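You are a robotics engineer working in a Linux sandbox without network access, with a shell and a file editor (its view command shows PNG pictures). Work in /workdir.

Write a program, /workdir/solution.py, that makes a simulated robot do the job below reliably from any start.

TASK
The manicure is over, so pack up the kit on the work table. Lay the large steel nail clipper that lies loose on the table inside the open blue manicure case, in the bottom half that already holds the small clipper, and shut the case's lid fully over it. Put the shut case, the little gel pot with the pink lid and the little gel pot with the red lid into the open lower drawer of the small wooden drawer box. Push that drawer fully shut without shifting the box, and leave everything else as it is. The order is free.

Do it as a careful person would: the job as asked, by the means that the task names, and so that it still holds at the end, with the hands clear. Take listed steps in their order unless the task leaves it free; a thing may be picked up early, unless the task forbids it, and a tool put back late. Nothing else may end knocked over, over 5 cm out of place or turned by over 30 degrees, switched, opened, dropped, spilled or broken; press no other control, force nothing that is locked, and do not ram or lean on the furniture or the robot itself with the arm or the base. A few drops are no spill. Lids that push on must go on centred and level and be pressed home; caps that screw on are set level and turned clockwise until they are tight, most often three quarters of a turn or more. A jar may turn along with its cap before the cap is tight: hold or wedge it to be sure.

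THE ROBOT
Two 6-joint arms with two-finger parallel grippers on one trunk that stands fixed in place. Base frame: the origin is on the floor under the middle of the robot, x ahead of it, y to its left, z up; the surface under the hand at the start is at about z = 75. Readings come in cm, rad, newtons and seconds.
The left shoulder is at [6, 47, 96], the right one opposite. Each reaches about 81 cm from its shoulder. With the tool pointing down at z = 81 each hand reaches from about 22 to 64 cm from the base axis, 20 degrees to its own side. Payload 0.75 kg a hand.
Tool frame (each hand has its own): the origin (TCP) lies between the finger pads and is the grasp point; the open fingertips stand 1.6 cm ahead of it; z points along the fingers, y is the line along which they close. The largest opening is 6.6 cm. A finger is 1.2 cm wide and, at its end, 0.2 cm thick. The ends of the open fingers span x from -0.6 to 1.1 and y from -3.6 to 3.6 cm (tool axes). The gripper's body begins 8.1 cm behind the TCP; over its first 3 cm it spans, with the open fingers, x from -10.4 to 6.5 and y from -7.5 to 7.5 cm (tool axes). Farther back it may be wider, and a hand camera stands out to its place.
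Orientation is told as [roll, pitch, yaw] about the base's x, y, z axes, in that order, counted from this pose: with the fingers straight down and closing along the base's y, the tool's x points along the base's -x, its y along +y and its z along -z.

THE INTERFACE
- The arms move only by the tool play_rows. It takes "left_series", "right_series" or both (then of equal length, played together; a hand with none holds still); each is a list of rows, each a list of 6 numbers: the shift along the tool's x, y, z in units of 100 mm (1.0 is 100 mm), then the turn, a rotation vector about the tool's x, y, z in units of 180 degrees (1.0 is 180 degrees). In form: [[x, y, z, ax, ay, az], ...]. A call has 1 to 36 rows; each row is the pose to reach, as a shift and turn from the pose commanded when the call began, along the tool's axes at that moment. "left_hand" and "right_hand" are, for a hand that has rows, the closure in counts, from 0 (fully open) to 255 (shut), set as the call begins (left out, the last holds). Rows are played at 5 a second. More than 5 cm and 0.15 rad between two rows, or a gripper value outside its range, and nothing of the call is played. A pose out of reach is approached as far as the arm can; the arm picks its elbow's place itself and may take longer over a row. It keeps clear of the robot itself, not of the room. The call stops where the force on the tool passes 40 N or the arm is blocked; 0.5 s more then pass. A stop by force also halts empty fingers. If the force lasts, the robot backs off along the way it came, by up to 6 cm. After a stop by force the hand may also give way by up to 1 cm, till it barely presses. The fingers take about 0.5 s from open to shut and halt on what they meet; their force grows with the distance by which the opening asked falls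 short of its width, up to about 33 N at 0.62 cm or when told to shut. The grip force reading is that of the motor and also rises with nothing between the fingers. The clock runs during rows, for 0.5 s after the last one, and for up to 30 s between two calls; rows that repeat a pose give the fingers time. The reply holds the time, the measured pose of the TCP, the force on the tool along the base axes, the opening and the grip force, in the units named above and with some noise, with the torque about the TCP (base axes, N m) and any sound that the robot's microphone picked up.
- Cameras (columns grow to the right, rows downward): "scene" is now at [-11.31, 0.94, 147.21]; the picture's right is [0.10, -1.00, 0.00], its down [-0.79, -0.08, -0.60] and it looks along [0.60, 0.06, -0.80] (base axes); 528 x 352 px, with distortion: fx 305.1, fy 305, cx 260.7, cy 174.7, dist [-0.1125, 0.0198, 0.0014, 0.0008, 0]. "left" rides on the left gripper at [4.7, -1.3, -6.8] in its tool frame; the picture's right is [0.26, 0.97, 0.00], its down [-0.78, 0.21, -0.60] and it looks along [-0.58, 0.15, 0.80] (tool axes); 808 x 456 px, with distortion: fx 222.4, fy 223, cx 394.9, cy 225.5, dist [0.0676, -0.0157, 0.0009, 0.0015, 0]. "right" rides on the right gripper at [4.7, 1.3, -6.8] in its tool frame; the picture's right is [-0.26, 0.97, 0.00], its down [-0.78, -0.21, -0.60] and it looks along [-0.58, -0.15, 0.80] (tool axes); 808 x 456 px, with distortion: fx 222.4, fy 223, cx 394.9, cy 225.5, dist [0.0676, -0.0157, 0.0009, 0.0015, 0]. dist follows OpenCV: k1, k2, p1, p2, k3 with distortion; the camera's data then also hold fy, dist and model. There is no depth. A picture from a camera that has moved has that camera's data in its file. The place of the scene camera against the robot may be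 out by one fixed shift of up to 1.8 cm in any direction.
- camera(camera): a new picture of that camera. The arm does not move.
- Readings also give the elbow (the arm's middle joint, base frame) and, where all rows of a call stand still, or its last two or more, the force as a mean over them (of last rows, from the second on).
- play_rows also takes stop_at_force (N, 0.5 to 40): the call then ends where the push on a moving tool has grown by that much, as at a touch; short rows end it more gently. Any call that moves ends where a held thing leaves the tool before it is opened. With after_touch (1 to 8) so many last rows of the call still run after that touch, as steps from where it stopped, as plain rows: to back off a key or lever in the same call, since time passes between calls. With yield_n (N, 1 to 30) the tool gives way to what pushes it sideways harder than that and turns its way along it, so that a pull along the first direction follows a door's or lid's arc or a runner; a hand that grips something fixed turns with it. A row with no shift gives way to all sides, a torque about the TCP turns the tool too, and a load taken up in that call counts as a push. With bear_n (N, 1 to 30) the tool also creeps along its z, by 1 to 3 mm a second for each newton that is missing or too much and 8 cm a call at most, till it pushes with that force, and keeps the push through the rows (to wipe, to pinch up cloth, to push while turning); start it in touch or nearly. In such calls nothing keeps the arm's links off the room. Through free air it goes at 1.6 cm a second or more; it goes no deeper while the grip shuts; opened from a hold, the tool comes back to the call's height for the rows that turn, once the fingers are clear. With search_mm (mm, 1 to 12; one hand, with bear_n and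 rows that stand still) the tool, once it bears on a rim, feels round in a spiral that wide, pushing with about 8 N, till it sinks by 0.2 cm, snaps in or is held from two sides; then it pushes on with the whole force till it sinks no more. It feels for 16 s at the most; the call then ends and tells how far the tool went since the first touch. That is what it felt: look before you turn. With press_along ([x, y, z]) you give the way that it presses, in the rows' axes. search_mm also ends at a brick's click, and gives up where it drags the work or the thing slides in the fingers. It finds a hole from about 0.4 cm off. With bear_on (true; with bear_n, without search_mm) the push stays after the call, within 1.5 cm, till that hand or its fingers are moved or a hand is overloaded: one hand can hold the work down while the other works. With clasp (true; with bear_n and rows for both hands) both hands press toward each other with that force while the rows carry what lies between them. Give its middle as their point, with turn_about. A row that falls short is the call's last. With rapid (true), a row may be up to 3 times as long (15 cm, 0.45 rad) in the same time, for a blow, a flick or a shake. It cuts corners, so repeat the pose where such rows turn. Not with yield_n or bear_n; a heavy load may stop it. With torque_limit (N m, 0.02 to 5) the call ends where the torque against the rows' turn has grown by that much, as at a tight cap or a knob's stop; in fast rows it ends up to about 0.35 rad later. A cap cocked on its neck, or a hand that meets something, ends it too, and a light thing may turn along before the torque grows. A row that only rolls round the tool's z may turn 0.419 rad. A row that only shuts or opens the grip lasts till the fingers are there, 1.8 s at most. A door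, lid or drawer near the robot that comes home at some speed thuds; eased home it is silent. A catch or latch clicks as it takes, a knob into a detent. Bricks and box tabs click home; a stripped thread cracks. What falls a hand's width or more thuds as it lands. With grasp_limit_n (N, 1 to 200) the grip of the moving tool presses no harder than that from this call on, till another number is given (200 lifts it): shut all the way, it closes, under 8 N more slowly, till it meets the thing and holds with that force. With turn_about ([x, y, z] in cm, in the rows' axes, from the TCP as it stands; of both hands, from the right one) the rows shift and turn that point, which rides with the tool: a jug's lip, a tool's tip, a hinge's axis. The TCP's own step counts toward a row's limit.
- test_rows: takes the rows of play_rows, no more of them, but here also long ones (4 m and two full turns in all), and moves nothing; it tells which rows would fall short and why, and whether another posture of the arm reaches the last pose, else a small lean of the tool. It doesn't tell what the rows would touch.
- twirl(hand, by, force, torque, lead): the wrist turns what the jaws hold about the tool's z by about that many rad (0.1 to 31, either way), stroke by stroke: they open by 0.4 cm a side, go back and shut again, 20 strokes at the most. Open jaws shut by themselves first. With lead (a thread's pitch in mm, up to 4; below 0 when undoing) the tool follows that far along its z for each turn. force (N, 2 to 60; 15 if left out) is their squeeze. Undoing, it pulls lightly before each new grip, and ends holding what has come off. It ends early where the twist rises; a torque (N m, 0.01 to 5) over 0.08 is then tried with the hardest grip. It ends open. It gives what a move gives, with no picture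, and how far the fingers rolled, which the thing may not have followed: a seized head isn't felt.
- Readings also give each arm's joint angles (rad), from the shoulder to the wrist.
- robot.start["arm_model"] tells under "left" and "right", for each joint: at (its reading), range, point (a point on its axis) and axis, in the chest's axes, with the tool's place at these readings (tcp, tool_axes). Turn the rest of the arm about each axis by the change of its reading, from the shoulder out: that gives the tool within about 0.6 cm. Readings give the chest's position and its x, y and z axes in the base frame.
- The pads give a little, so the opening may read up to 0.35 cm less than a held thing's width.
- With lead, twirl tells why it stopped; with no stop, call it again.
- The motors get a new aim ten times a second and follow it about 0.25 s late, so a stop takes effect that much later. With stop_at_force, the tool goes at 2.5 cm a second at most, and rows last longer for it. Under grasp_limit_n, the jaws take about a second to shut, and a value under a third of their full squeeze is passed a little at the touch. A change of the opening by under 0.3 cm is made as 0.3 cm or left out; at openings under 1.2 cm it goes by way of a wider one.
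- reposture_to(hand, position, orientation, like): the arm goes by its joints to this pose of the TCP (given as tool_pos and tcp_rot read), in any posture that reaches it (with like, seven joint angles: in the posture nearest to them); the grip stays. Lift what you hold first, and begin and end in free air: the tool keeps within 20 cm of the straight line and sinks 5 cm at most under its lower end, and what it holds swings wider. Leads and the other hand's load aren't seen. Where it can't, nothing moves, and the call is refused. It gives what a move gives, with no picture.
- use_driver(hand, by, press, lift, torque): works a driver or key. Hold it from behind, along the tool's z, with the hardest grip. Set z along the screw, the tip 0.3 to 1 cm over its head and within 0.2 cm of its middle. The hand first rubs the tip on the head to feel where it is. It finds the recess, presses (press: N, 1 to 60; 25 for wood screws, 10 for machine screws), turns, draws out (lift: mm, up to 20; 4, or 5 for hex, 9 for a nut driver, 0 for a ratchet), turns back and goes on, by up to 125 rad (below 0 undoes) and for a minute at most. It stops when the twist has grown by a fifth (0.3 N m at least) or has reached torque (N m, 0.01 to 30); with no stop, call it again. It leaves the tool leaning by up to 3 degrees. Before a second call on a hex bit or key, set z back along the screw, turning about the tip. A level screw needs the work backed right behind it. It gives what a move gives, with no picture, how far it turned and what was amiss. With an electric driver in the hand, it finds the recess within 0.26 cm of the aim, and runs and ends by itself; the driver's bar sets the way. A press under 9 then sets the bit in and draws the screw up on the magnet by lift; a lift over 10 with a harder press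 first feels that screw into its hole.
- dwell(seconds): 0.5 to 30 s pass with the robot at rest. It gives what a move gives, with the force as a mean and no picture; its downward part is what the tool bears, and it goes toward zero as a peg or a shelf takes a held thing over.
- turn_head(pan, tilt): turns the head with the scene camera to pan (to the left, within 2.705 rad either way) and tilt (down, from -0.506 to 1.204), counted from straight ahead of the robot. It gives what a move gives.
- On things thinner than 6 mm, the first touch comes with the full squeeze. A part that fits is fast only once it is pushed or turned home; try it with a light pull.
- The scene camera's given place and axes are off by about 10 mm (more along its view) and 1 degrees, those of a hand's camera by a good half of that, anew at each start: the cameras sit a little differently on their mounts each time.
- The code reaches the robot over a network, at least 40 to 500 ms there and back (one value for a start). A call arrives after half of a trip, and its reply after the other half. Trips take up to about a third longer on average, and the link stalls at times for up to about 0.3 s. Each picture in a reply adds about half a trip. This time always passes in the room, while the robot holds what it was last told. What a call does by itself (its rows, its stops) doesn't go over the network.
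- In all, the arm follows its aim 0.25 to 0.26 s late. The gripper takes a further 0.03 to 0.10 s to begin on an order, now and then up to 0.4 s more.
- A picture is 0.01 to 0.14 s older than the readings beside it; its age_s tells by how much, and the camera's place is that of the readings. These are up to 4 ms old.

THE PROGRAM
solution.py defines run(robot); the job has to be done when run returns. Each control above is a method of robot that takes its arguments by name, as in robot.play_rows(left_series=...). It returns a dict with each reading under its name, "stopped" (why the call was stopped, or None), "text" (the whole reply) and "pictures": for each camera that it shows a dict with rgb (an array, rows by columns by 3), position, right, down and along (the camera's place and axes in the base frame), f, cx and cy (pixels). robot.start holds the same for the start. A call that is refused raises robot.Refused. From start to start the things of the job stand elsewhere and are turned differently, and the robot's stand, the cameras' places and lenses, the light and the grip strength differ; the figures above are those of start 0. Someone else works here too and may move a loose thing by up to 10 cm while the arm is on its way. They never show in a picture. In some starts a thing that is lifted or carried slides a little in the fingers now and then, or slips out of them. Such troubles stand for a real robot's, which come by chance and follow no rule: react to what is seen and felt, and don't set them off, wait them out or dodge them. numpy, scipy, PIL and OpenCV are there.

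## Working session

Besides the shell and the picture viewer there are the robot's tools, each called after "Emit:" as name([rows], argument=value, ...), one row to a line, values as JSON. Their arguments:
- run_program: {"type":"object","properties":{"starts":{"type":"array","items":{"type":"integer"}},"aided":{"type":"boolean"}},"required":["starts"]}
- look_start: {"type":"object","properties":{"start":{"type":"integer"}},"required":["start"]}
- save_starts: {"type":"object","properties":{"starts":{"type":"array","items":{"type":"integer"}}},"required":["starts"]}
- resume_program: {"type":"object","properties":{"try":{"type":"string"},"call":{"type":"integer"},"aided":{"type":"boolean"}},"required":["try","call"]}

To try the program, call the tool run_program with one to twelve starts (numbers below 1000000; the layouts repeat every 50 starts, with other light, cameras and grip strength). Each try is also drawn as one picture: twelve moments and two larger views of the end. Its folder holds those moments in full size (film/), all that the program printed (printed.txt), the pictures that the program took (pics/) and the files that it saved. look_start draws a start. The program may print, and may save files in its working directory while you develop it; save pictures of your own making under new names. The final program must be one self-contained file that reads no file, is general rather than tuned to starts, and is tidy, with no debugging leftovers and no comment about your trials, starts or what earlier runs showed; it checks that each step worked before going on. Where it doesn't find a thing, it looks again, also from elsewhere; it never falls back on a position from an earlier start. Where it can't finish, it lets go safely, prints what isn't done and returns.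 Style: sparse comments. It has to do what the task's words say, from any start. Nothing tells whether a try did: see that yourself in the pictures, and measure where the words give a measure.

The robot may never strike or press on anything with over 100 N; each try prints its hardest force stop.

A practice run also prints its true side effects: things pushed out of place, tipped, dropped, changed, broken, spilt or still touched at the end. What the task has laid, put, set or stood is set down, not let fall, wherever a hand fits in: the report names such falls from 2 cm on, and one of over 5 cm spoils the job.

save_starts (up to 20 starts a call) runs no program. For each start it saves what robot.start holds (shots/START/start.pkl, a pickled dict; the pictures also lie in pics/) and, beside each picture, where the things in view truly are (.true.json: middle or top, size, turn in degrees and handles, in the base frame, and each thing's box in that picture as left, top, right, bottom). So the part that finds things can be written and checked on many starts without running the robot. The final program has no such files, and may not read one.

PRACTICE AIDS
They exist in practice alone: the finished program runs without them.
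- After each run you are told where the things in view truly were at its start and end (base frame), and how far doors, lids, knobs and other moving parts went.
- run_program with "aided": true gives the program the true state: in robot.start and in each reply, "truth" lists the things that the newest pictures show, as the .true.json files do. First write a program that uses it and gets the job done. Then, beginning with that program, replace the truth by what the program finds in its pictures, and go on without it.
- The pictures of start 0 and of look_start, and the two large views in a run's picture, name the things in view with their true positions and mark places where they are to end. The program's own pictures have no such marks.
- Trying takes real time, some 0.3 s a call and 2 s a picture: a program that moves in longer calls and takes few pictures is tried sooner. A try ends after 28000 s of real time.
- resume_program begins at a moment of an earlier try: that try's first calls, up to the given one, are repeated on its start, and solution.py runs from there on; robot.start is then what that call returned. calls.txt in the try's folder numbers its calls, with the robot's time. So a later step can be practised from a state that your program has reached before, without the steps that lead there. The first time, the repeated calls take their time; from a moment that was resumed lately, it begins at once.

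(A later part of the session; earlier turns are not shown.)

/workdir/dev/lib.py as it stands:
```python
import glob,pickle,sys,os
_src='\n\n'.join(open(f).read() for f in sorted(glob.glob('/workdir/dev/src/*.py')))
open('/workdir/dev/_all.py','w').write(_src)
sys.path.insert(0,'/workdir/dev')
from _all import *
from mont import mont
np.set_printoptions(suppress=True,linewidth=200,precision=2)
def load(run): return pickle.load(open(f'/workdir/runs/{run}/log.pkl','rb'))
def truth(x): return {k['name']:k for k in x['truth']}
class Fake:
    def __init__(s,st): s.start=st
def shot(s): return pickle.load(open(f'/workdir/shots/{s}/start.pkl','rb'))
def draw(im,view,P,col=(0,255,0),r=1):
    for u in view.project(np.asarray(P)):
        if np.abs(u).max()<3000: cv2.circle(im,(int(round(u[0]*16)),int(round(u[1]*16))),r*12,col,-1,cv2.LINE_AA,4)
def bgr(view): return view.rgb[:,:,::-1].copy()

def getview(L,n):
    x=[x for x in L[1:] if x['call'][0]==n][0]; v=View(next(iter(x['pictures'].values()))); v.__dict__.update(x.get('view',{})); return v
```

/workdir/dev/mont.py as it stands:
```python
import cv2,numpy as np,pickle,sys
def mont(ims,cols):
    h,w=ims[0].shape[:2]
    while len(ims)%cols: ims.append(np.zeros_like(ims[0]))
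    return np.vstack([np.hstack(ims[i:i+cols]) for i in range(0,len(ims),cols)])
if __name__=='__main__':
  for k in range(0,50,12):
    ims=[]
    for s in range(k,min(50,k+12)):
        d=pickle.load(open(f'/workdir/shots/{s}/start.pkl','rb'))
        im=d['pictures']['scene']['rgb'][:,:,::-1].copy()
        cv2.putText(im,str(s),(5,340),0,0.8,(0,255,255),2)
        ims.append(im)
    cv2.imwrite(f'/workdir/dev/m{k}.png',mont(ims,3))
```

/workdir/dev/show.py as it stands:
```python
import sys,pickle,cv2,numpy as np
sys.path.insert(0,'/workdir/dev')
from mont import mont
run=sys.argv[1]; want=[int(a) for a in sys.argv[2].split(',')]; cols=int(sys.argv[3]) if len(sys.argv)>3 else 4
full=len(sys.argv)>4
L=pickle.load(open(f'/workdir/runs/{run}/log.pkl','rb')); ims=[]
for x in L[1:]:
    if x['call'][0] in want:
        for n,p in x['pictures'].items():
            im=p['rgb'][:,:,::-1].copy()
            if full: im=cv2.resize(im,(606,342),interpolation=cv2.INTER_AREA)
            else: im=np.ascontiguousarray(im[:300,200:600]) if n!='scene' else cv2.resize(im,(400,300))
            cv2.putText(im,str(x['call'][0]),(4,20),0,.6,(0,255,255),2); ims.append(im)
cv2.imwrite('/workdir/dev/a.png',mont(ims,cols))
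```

```bash
cd /workdir/dev; awk '/^13 /,/^72 /' ../runs/017_start39/out.txt | cut -c1-130; python3 - <<'EOF'
from lib import *
L=load('017_start39'); last=None
for x in L:
    if 'truth' in x:
        T=truth(x)
        for n,t in T.items():
            if 'fan' in n:
                print(x.get('call'),n,t.get('centre'),t.get('size'))
EOF
python3 show.py 017_start39 16,18,26,30,37,41,43,45 4
```

```text
13 play r 12 22.9 [30.22, -42.17, 98.89] [-2 -1  0] F [12  4  1] op 6.6
14 camera scene
15 play r 9 26.4 [42.19, -30.69, 87.64] [-2  0 24] F [-12  -8   1] op 6.6
16 camera right
  = sight_clipper R[ 1.78 -0.06 -0.17] None
17 play r 4 29.0 [42.39, -25.5, 87.69] [-2  0 31] F [-13  -9   0] op 6.6
18 camera right
  = sight_clipper R[ 1.78 -0.06 -0.17] None
19 play r 7 32.4 [38.34, -21.51, 98.34] [-2  1 38] F [ 0 -2 -8] op 6.6
20 camera right
21 play r 8 35.7 [32.2, -37.82, 99.12] [-2  0 19] F [12  5  2] op 6.6
22 camera right
23 play r 8 39.0 [48.52, -33.88, 98.88] [-2  0 17] F [-18  -5  -5] op 6.6
24 camera right
25 play r 25 45.8 [54.85, -60.89, 87.04] [   1   28 -144] F [ 4 -1  6] op 6.6
26 camera right
  = sight_clipper R[ 1.78 -0.06 -0.17] Clipper([ 50.57 -61.57] yaw 90 s 0.67)
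>> lay_clipper . Case([ 36.15 -22.67] yaw 155.4 lid 94 fl 75.0 s 0.82) Clipper([ 50.57 -61.57] yaw 90 s 0.67)
27 play r 6 48.6 [54.9, -60.92, 95.92] [   0   28 -145] F [ 0  1 -8] op 6.6
28 play r 36 56.7 [50.93, -60.66, 97.24] [ 1  3 80] F [22 -6  4] op 4.01
29 play r 9 59.4 [50.53, -60.73, 81.33] [ 1  2 89] F [3 0 5] op 4.01
30 camera right
  = sight_clipper R[ 1.78 -0.06 -0.17] None
!! lay_clipper Trouble('the clipper is not where it was')
>> let_go .
31 play r 4 62.1 [50.45, -60.81, 81.22] [ 1  2 89] F [2 0 4] op 5.2
32 play r 3 63.6 [50.47, -60.67, 82.64] [ 1  2 89] F [-2  0 -9] op 5.2
33 play r 7 65.9 [50.48, -60.74, 89.07] [ 1  2 89] F [-2  1 -9] op 5.2
34 play r 30 72.9 [36.65, -22.94, 87.84] [ -1  -1 -24] F [-11 -10   0] op 6.6
35 camera right
  = sight_case R[ 1.57 -0.11 -0.17] Case([ 36.22 -22.59] yaw 155.5 lid 94 fl 75.0 s 0.80)
  = clipper_in_case None
36 play r 16 78.0 [47.8, -60.7, 87.86] [ -1 -15 -18] F [-13   5   1] op 6.6
37 camera right
  = sight_clipper R[ 1.57 -0.11 -0.17] None
38 play r 12 82.3 [30.67, -41.92, 99.4] [-1 -2  0] F [ 6  0 -5] op 6.6
39 camera scene
40 play r 9 85.8 [42.2, -30.91, 87.81] [-1  0 24] F [-12  -7   2] op 6.6
41 camera right
  = sight_clipper R[ 1.57 -0.11 -0.17] None
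42 play r 9 89.4 [24.75, -36.18, 88.1] [-2  0 30] F [12  5 -4] op 6.6
43 camera right
  = sight_clipper R[ 1.57 -0.11 -0.17] Clipper([ 22.67 -36.11] yaw 169 s 0.95)
>> lay_clipper . Case([ 36.22 -22.59] yaw 155.5 lid 94 fl 75.0 s 0.80) Clipper([ 22.67 -36.11] yaw 169 s 0.95)
44 play r 30 97.9 [22.73, -36.0, 81.48] [ 10 -19 165] F [3 1 7] op 4.01
45 camera right
  = sight_clipper R[ 1.57 -0.11 -0.17] Clipper([ 23.15 -36.19] yaw 169 s 0.98)
46 play r 5 100.4 [23.11, -35.67, 78.83] [ 10 -19 166] F [-7 -5  6] op 2.99
47 play r 2 101.7 [22.94, -35.83, 77.89] [  9 -19 166] F [2 2 6] op 2.99
48 play r 2 103.0 [23.11, -35.8, 77.51] [  9 -18 166] F [-5 -2  6] op 2.99
49 play r 2 104.5 [23.16, -35.8, 77.16] [  9 -18 166] F [-7 -4  6] op 2.99
50 play r 2 105.7 [23.24, -35.75, 76.89] [  9 -18 166] F [-11  -6  14] op 2.96
51 play r 2 107.0 [23.25, -35.76, 76.87] [  9 -18 167] F [ 4  3 27] op 2.92
  = touch_down R[ 1.57 -0.11 -0.17] -0.01
52 play r 4 108.9 [23.31, -35.61, 76.78] [  9 -18 166] F [ 3  3 25] op 0.61
      T e nail clipper [22.7, -35.8, 75.1] 167.0 3
!! lay_clipper Trouble('the clipper was missed')
>> let_go .
53 play r 4 110.8 [23.23, -35.79, 76.8] [  9 -18 166] F [ 2 -1 27] op 1.73
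      T e nail clipper [22.6, -36.4, 75.1] 168.0 0
54 play r 3 112.2 [23.3, -35.48, 78.12] [  9 -19 167] F [ -2  -3 -10] op 1.8
      T e nail clipper [22.5, -36.4, 75.1] 168.0 0
55 play r 7 114.5 [23.25, -35.55, 84.7] [  8 -19 167] F [ -2  -1 -10] op 1.8
56 play r 3 116.1 [23.26, -35.56, 86.22] [  8 -19 167] F [ -2   0 -10] op 1.8
57 play r 36 124.2 [36.4, -22.85, 87.73] [ -1  -1 -24] F [-12 -10  -1] op 6.6
58 play r 1 125.2 [36.44, -22.84, 87.71] [ -1  -1 -24] F [-10  -7  -1] op 6.6
59 camera right
  = sight_case R[ 1.44 -0.02 -0.16] Case([ 36.2  -22.66] yaw 155.4 lid 94 fl 75.0 s 0.80)
  = clipper_in_case None
60 play r 14 129.9 [26.28, -34.02, 87.55] [-1 15 32] F [10  6 -5] op 6.6
61 camera right
  = sight_clipper R[ 1.44 -0.02 -0.16] Clipper([ 22.66 -36.6 ] yaw 169 s 0.93)
>> lay_clipper . Case([ 36.2  -22.66] yaw 155.4 lid 94 fl 75.0 s 0.80) Clipper([ 22.66 -36.6 ] yaw 169 s 0.93)
62 play r 28 137.7 [22.47, -36.4, 81.35] [ 10 -19 166] F [3 2 6] op 4.01
63 camera right
  = sight_clipper R[ 1.44 -0.02 -0.16] Clipper([ 22.99 -36.6 ] yaw 170 s 0.98)
64 play r 5 140.2 [22.85, -36.33, 78.77] [ 10 -19 166] F [-8 -4  5] op 2.99
65 play r 2 141.5 [22.89, -36.31, 77.83] [ 10 -19 167] F [ 1 -1  6] op 2.99
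66 play r 1 142.6 [22.88, -36.34, 77.44] [ 10 -19 167] F [5 1 6] op 2.99
67 play r 1 143.7 [22.88, -36.33, 77.16] [ 10 -19 167] F [4 2 6] op 2.99
68 play r 1 144.8 [22.86, -36.35, 76.91] [ 10 -19 167] F [ 3  2 12] op 2.96
69 play r 2 146.1 [22.88, -36.32, 76.88] [ 10 -19 167] F [-10  -9  27] op 2.89
  = touch_down R[ 1.44 -0.02 -0.16] 0.02
70 play r 4 147.3 [22.84, -36.42, 76.79] [ 10 -19 166] F [ 4 -4  5] op 1.39 stopped in row 1 (right hand): the force on the tool p
      T e nail clipper [22.4, -36.5, 75.6] 166.0 128
!! lay_clipper Stopped('the right arm was stopped: stopped in row 1 (right hand): the force on the tool passed its limit at 40 N (
>> let_go .
71 play r 4 149.2 [22.76, -36.85, 76.9] [ 10 -19 166] F [  4 -10  13] op 2.35
      T e nail clipper [22.3, -36.6, 75.4] 170.0 173
72 play r 3 150.7 [23.26, -35.89, 78.53] [  9 -18 167] F [ -3  -4 -10] op 2.58
(25, 'play_rows') desk fan speed dial [61.5, -65.6, 79.7] None
(25, 'play_rows') desk fan [68.5, -66.6, 94.9] [26.8, 22.0, 39.9]
(25, 'play_rows') desk fan vanes [64.4, -66.0, 101.5] None
(26, 'camera') desk fan speed dial [61.5, -65.6, 79.7] None
(26, 'camera') desk fan [68.5, -66.6, 94.9] [26.8, 22.0, 39.9]
(26, 'camera') desk fan vanes [64.4, -66.0, 101.5] None
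(27, 'play_rows') desk fan vanes [64.4, -66.0, 101.5] None
(27, 'play_rows') desk fan [68.5, -66.6, 94.9] [26.8, 22.0, 39.9]
(27, 'play_rows') desk fan speed dial [61.5, -65.6, 79.7] None
(28, 'play_rows') desk fan vanes [67.5, -59.1, 101.5] None
(28, 'play_rows') desk fan speed dial [65.1, -57.6, 79.7] None
(28, 'play_rows') desk fan [71.0, -61.3, 94.9] [26.8, 22.0, 39.9]
(29, 'play_rows') desk fan speed dial [65.1, -57.6, 79.7] None
(29, 'play_rows') desk fan [71.0, -61.3, 94.9] [26.8, 22.0, 39.9]
(30, 'camera') desk fan speed dial [65.1, -57.6, 79.7] None
(30, 'camera') desk fan [71.0, -61.3, 94.9] [26.8, 22.0, 39.9]
(31, 'play_rows') desk fan speed dial [65.1, -57.6, 79.7] None
(31, 'play_rows') desk fan [71.0, -61.3, 94.9] [26.8, 22.0, 39.9]
(32, 'play_rows') desk fan speed dial [65.1, -57.6, 79.7] None
(32, 'play_rows') desk fan [71.0, -61.3, 94.9] [26.8, 22.0, 39.9]
(33, 'play_rows') desk fan speed dial [65.1, -57.6, 79.7] None
(33, 'play_rows') desk fan [71.0, -61.3, 94.9] [26.8, 22.0, 39.9]
(33, 'play_rows') desk fan vanes [67.5, -59.1, 101.5] None
(36, 'play_rows') desk fan speed dial [65.1, -57.6, 79.7] None
(37, 'camera') desk fan speed dial [65.1, -57.6, 79.7] None
```

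View /workdir/dev/a.png

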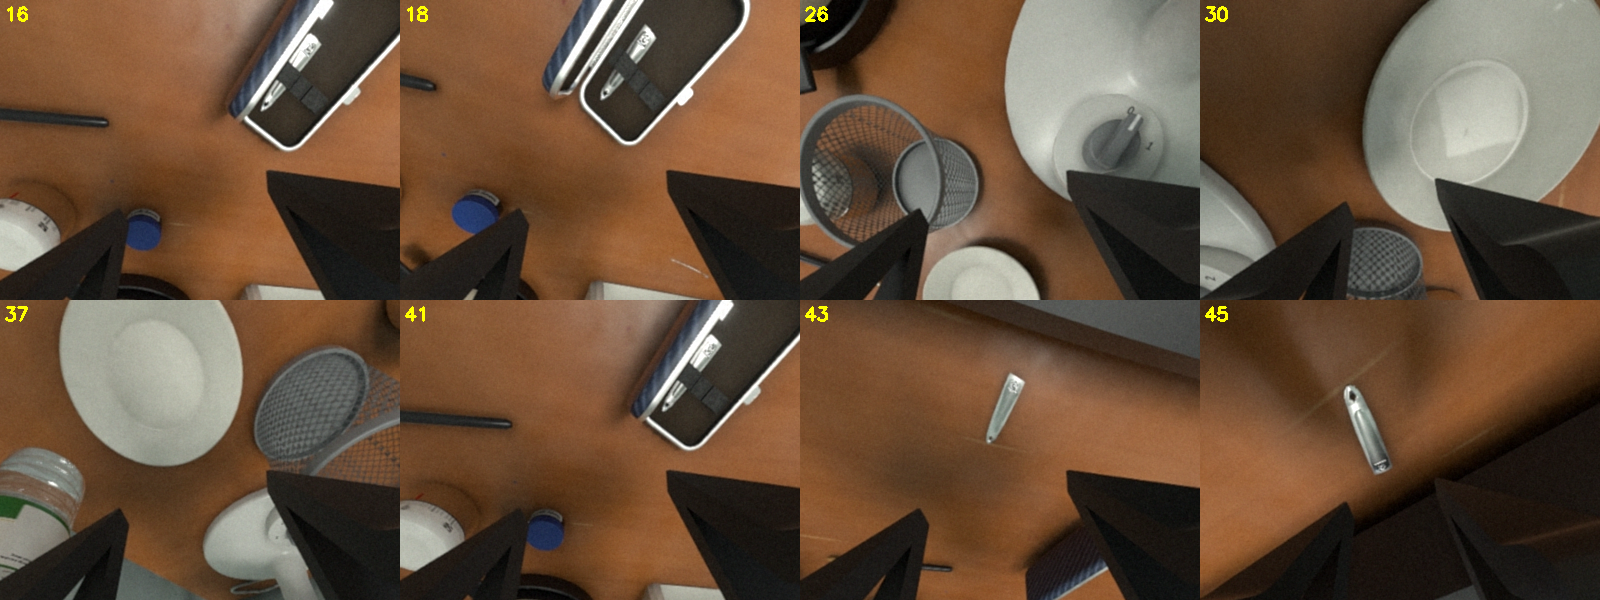

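```bash
cd /workdir/dev && wc -l src/*.py && cat src/10_base.py src/20_arm.py
```

```text
  125 src/10_base.py
  224 src/20_arm.py
  172 src/30_view.py
  186 src/40_case.py
  103 src/50_small.py
  235 src/55_drawer.py
   88 src/60_room.py
  156 src/70_search.py
  185 src/80_kit.py
  194 src/85_stow.py
   69 src/88_shut.py
   71 src/90_job.py
 1808 total
"""Pack the manicure kit into the drawer box. Lengths are in cm, angles in rad."""
import copy
from contextlib import suppress
from dataclasses import dataclass, replace
from functools import lru_cache

import cv2
import numpy as np
from scipy.ndimage import map_coordinates
from scipy.optimize import least_squares
from scipy.spatial.transform import Rotation

TABLE = 75.0
UP = np.array([0.0, 0.0, 1.0])
DEG = np.pi / 180

# The robot
DOWN = np.diag([-1.0, 1.0, -1.0])
FLANGE = np.array([[0.0, 0.0, 1.0], [0.0, 1.0, 0.0], [-1.0, 0.0, 0.0]])
UPPER_ARM, FOREARM, HAND, ELBOW_BEND = np.hypot(30, 6), 30.0, 20.0, np.arctan2(6, 30)
MAX_OPENING = 6.6
TIP = np.array([0.47, 0.0, 1.6])
FINGER_OUTLINE = np.array([[1.245, 4.0, 0.2], [0.964, 3.324, 1.615], [-0.022, 3.293, 1.551], [-1.032, 3.556, -1.4]])
STAND = np.array([[[-50, -75, 70], [18.6, 75, 83.5]], [[-4, 38, 70], [15, 56, 97]], [[-4, -56, 70], [15, -38, 97]]])


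class Trouble(Exception):
    """A step did not work out."""


class Lost(Trouble):
    """Another attempt would not help."""


class Stopped(Trouble):
    """The robot broke off a move."""


def rot_x(a):
    c, s = np.cos(a), np.sin(a)
    return np.array([[1, 0, 0], [0, c, -s], [0, s, c]])


def rot_y(a):
    c, s = np.cos(a), np.sin(a)
    return np.array([[c, 0, s], [0, 1, 0], [-s, 0, c]])


def rot_z(a):
    c, s = np.cos(a), np.sin(a)
    return np.array([[c, -s, 0], [s, c, 0], [0, 0, 1]])


def rot_vec(w):
    return Rotation.from_rotvec(w).as_matrix()


def vec_of(R):
    return Rotation.from_matrix(R).as_rotvec()


def wrap(a, period=2 * np.pi):
    return (a + period / 2) % period - period / 2


def unit(v):
    return v / np.maximum(np.linalg.norm(v, axis=-1, keepdims=True), 1e-9)


def at(xy, z):
    return np.array([xy[0], xy[1], z])


def heading(a):
    return np.array([np.cos(a), np.sin(a), 0.0])


def pointing(yaw, tilt=0.0, lean=0.0):
    """Tool axes with the fingers down, swung by tilt toward the direction yaw and by lean to its left."""
    return rot_z(yaw) @ rot_x(lean) @ rot_y(-tilt) @ DOWN


def raised(pose, dz):
    return pose[0] + dz * UP, pose[1]


def excess(value, limit, scale):
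    return max(0.0, value - limit) / scale


def steep(fault):
    return fault + max(0.0, fault - 2.0) ** 2


def least(options):
    """The option whose first entry is the smallest."""
    return min(options, key=lambda option: option[0])


def grid(*axes):
    return np.array(np.meshgrid(*axes, indexing="ij"), float).reshape(len(axes), -1).T


@dataclass(eq=False)
class Solid:
    """Blocks, each given by its low and high corner, in a level frame of their own."""
    origin: np.ndarray
    yaw: float
    blocks: np.ndarray

    def gap(self, points):
        local = ((points - self.origin) @ rot_z(self.yaw))[:, None]
        beyond = np.maximum(self.blocks[:, 0] - local, local - self.blocks[:, 1])
        return (np.linalg.norm(np.maximum(beyond, 0), axis=-1) + np.minimum(beyond.max(-1), 0)).min()

    def hides(self, points, eye):
        return behind_blocks((points - self.origin) @ rot_z(self.yaw), (eye - self.origin) @ rot_z(self.yaw), self.blocks)


def behind_blocks(points, eye, blocks):
    """Which points the blocks hide from eye."""
    start = points[..., None, :]
    way = eye - start + 1e-9
    near, far = np.sort([(blocks[:, 0] + 0.04 - start) / way, (blocks[:, 1] - 0.04 - start) / way], axis=0)
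    return (np.maximum(near.max(-1), 0) < np.minimum(far.min(-1), 1)).any(-1)
@lru_cache(64)
def hand_points(opening, sign):
    """Points on the fingers, rail, cameras and wrist, from the fingertips along the tool's axes."""
    fingers = [[x, side * (opening / 2 + 0.2 + 0.36 * back), 1.6 - back] for back in np.arange(0, 9.7, 1.2)
               for x in (max(-0.34 * back, -2), min(0.96 + 0.2 * back, 2)) for side in (1, -1)]
    rail = grid([-2, 2], np.linspace(-7.5, 7.5, 7), [-8.1, -11])
    box = grid([-10.6, -9, -7.5, -6, -4], [-2.1, 2.1], [-8.1, -10.5, -13])
    camera = grid([3.5, 5, 6.5], sign * 1.3 + np.array([-2, 2]), [-6.2, -8.5, -11])
    wrist = grid([-3, 3], [-3.5, 3.5], [-15, -19])
    return np.vstack([fingers, rail, box, camera, wrist]) - TIP


@dataclass(eq=False)
class Load:
    """What a hand holds: the hand's pose in the thing's frame, the thing's shape and where it came from."""
    grip: tuple
    blocks: np.ndarray
    width: float
    origin: tuple

    def points(self):
        corners = grid(*(np.linspace(a, b, 2 + int((b - a) / 2)) for a, b in self.blocks[0].T))
        return (corners - self.grip[0]) @ self.grip[1]


class Arm:
    """One arm, with its joints' dead band fed forward and its pose error taken out.

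    A pose is the true place of the fingertips and the tool's axes.
    """

    def __init__(self, robot, side):
        self.robot, self.side = robot, side
        self.sign = 1 if side == "right" else -1
        self.shoulder = np.array([6.0, -47.0 * self.sign, 96.0])
        self.reply = robot.start
        self.command = self.read_tcp()
        self.band = np.array([[-4, -3, -10, -2, -5, -5], [4, 36, 11, 2, 8, 4]]) / 1000
        self.error = np.array([0.0, 0.0, -0.2])
        self.error_spread = np.array([0.05, 0.05, 0.5])
        self.mount, self.load = nominal_mount(self.sign), None

    def forward(self, q):
        base = rot_z(self.sign * q[0])
        fore = base @ rot_y(q[1] + q[2] - np.pi / 2)
        wrist = self.shoulder + base @ rot_y(q[1] + ELBOW_BEND) @ UP * UPPER_ARM + fore[:, 0] * FOREARM
        R = fore @ rot_x(self.sign * q[3]) @ rot_y(q[4]) @ rot_x(self.sign * q[5]) @ FLANGE
        return wrist + R[:, 2] * HAND, R

    def inverse(self, p, R):
        w = p - R[:, 2] * HAND - self.shoulder
        d = min(max(np.linalg.norm(w), 5), UPPER_ARM + FOREARM - 0.05)
        lift = np.arccos((UPPER_ARM ** 2 + d * d - FOREARM ** 2) / (2 * UPPER_ARM * d))
        elbow = np.pi + ELBOW_BEND - np.arccos((UPPER_ARM ** 2 + FOREARM ** 2 - d * d) / (2 * UPPER_ARM * FOREARM))
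        turn, pitch = np.arctan2(w[1], w[0]), np.arctan2(np.hypot(w[0], w[1]), w[2]) - lift - ELBOW_BEND
        M = (rot_z(turn) @ rot_y(pitch + elbow - np.pi / 2)).T @ R @ FLANGE.T
        return np.array([self.sign * turn, pitch, elbow, self.sign * np.arctan2(M[1, 0], -M[2, 0]),
                         np.arccos(min(max(M[0, 0], -1), 1)), self.sign * np.arctan2(M[0, 1], M[0, 2])])

    def strain(self, pose):
        """Zero for an easy pose, about three at the limits of reach and joints."""
        tip, R = pose
        p = tip - R @ TIP
        q, reach = self.inverse(p, R), np.linalg.norm(p - R[:, 2] * HAND - self.shoulder)
        return (excess(reach, 56, 1.4) + excess(q[2], 2.85, 0.08) + excess(abs(q[3]), 0.9, 0.3) + excess(0.65, q[4], 0.1)
                + excess(q[4], 1.95, 0.08) + excess(abs(q[5]), 2.7, 0.1))

    def bearing(self, p):
        return np.arctan2(p[1] - self.shoulder[1], p[0] - self.shoulder[0])

    def read_tcp(self):
        angles = self.reply[self.side + "_tcp_rot"]
        return np.array(self.reply[self.side + "_tool_pos"]), Rotation.from_euler("xyz", angles).as_matrix() @ DOWN

    def lean(self, p):
        return rot_vec(rot_z(self.bearing(p)) @ at(self.error, 0.0))

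    def pose(self):
        p, R = self.read_tcp()
        R = self.lean(p) @ R
        return p + self.error[2] * UP + R @ TIP, R

    def joints_for(self, pose):
        tip, R = pose
        return self.inverse(tip - R @ TIP - self.error[2] * UP, self.lean(tip).T @ R)

    def opening(self):
        return self.reply[self.side + "_opening"]

    def holds(self):
        return self.load is not None and self.opening() > 0.5 * self.load.width

    def play(self, tcps, opening=None):
        """Play commanded poses of the TCP. Gives what the replies said."""
        options, said = {}, ""
        if opening is not None:
            options[self.side + "_hand"] = int(round(255 * np.clip(1 - opening / MAX_OPENING, 0, 1)))
        for first in range(0, len(tcps), 36):
            p0, R0 = self.command
            part = tcps[first:first + 36]
            rows = [[*map(float, R0.T @ (p - p0) / 10), *map(float, vec_of(R0.T @ R) / np.pi)] for p, R in part]
            try:
                self.reply = self.robot.play_rows(**{self.side + "_series": rows}, **options)
            except self.robot.Refused as refusal:
                raise Trouble(f"a move was refused: {refusal}") from refusal
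            said += self.reply["text"]
            self.command = part[-1]
            if self.reply["stopped"] or "commanded pose is now the measured" in self.reply["text"]:
                self.command = self.read_tcp()
            if self.reply["stopped"]:
                raise Stopped(f"the {self.side} arm was stopped: {self.reply['stopped']}")
            if self.load is not None and not self.holds():
                raise Trouble(f"the {self.side} hand lost its load")
        return said

    def line(self, start, goal, step):
        """Joint angles along a straight line of the TCP."""
        (p0, R0), (p1, R1) = self.forward(start), self.forward(goal)
        n = int(np.ceil(max(np.linalg.norm(p1 - p0) / step, np.abs(goal - start)[3:].max() / 0.12, 1)))
        swing = np.cross(R0[:, 2], R1[:, 2])
        swing = unit(swing) * np.arctan2(np.linalg.norm(swing), R0[:, 2] @ R1[:, 2])
        path = []
        for t in np.arange(1, n + 1) / n:
            path.append(self.inverse(p0 + t * (p1 - p0), rot_vec(t * swing) @ R0))
            path[-1][5] = start[5] + t * (goal[5] - start[5])
        return path

    def follow(self, poses, step=3.0, opening=None, free=True):
        """Move through poses and ease in at the last. Free moves also refresh the dead band."""
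        path = [self.inverse(*self.read_tcp())]
        for pose in poses:
            path += self.line(path[-1], self.joints_for(pose), step)
        if np.abs(path[-1] - path[-2]).max() > 0.03:
            path[-1:] = [path[-2] + share * (path[-1] - path[-2]) for share in (0.6, 0.9, 1.0)]
        low, high = self.band
        lag = np.clip(wrap(path[0] - self.inverse(*self.command)), low, high)
        run, tcps, (p0, R0) = np.zeros(6), [], self.command
        for before, q in zip(path, path[1:]):
            d = q - before
            run = np.where(run * d > 0, run + d, np.where(np.abs(d) > 1e-4, d, run))
            lag = lag + np.clip(np.abs(run) / 0.0015, 0, 1) * (np.where(run > 0, low, high) - lag)
            p, R = self.forward(q - lag)
            w = vec_of(R0.T @ R)
            n = int(np.ceil(max(np.linalg.norm(p - p0) / 4.9, np.linalg.norm(w) / 0.147, 1e-9)))
            tcps += [(p0 + (p - p0) * k / n, R0 @ rot_vec(w * k / n)) for k in range(1, n + 1)]
            p0, R0 = p, R
        said = self.play(tcps, opening)
        seen = wrap(self.inverse(*self.read_tcp()) - self.inverse(*self.command))
        if free and np.abs(seen).max() < 0.09:
            gain = np.clip(np.abs(run) / 0.004, 0, 0.75)
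            self.band = self.band + gain * np.array([run > 0, run < 0]) * (seen - self.band)
        return said

    def move(self, pose, **options):
        return self.follow([pose], **options)

    def nudge(self, shift):
        """Carry the command a little further in the way that the joints already run."""
        self.play([(self.command[0] + shift, self.command[1])])

    def miss(self, pose):
        """How far the fingertips are off the pose: lengthwise, in the way they close, and in height."""
        off = self.pose()[0] - pose[0]
        across = unit(at(pose[1][:, 1], 0.0))
        return np.abs([off @ np.cross(across, UP), off @ across, off[2]])

    def settle(self, pose, within=(0.25, 0.2, 0.5), step=1.5):
        for _ in range(6):
            if (self.miss(pose) < within).all():
                return
            self.move(pose, step=step)
        if self.miss(pose).max() > 1.5:
            raise Trouble(f"the {self.side} hand does not get to its place")

    def touch_down(self, pose, beyond=1.3):
        """Lower the hand till it no longer follows. Gives how far above the pose it came to rest."""
        self.move(raised(pose, 1.0), step=0.8, free=False)
        for dz in np.arange(0.6, -beyond, -0.35):
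            before = self.pose()[0][2]
            self.move(raised(pose, dz), step=0.4, free=False)
            height = self.pose()[0][2]
            if height - pose[0][2] - dz > 0.3 and before - height < 0.16:
                break
        return self.pose()[0][2] - pose[0][2]

    def grip(self, opening):
        self.play([self.command] * 4, opening)
        return self.opening()

    def reposture(self, pose):
        """Go by the joints, which also makes the commanded pose known exactly."""
        tip, R = pose
        p, angles = tip - R @ TIP, Rotation.from_matrix(R @ DOWN).as_euler("xyz")
        self.reply = self.robot.reposture_to(hand=self.side, position=p.tolist(), orientation=angles.tolist(),
                                             like=np.insert(self.inverse(p, R), 2, 0).tolist())
        self.command = self.read_tcp() if self.reply["stopped"] else (p, R)

    def picture(self):
        return self.robot.camera(camera=self.side)["pictures"][self.side]

    def view(self, picture):
        """The picture with its camera put where it truly is, as far as that is known."""
        view = View(picture)
        place, axes = nominal_mount(self.sign)
        R = view.R @ axes.T
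        p = view.t - R @ place
        view.tcp, view.tool = p + self.error[2] * UP, self.lean(p) @ R
        view.t, view.R = view.tcp + view.tool @ self.mount[0], view.tool @ self.mount[1]
        view.spread, view.opening = self.error_spread, self.opening()
        if self.load is not None:
            tip, axes = self.load.grip
            view.load = TIP - tip @ axes, axes.T, self.load.blocks + np.array([[-0.3], [0.3]])
        return view

    def look(self):
        return self.view(self.picture())

    def learn(self, view, fix):
        """Take over the lean and height that a fitted model gave for this view."""
        self.error = self.error + at(rot_z(-self.bearing(view.tcp)) @ at(fix, 0.0), fix[2])
        self.error_spread = np.array([0.012, 0.012, 0.2])

    def doubt(self):
        self.error_spread = np.maximum(self.error_spread, [0.025, 0.025, 0.4])
```

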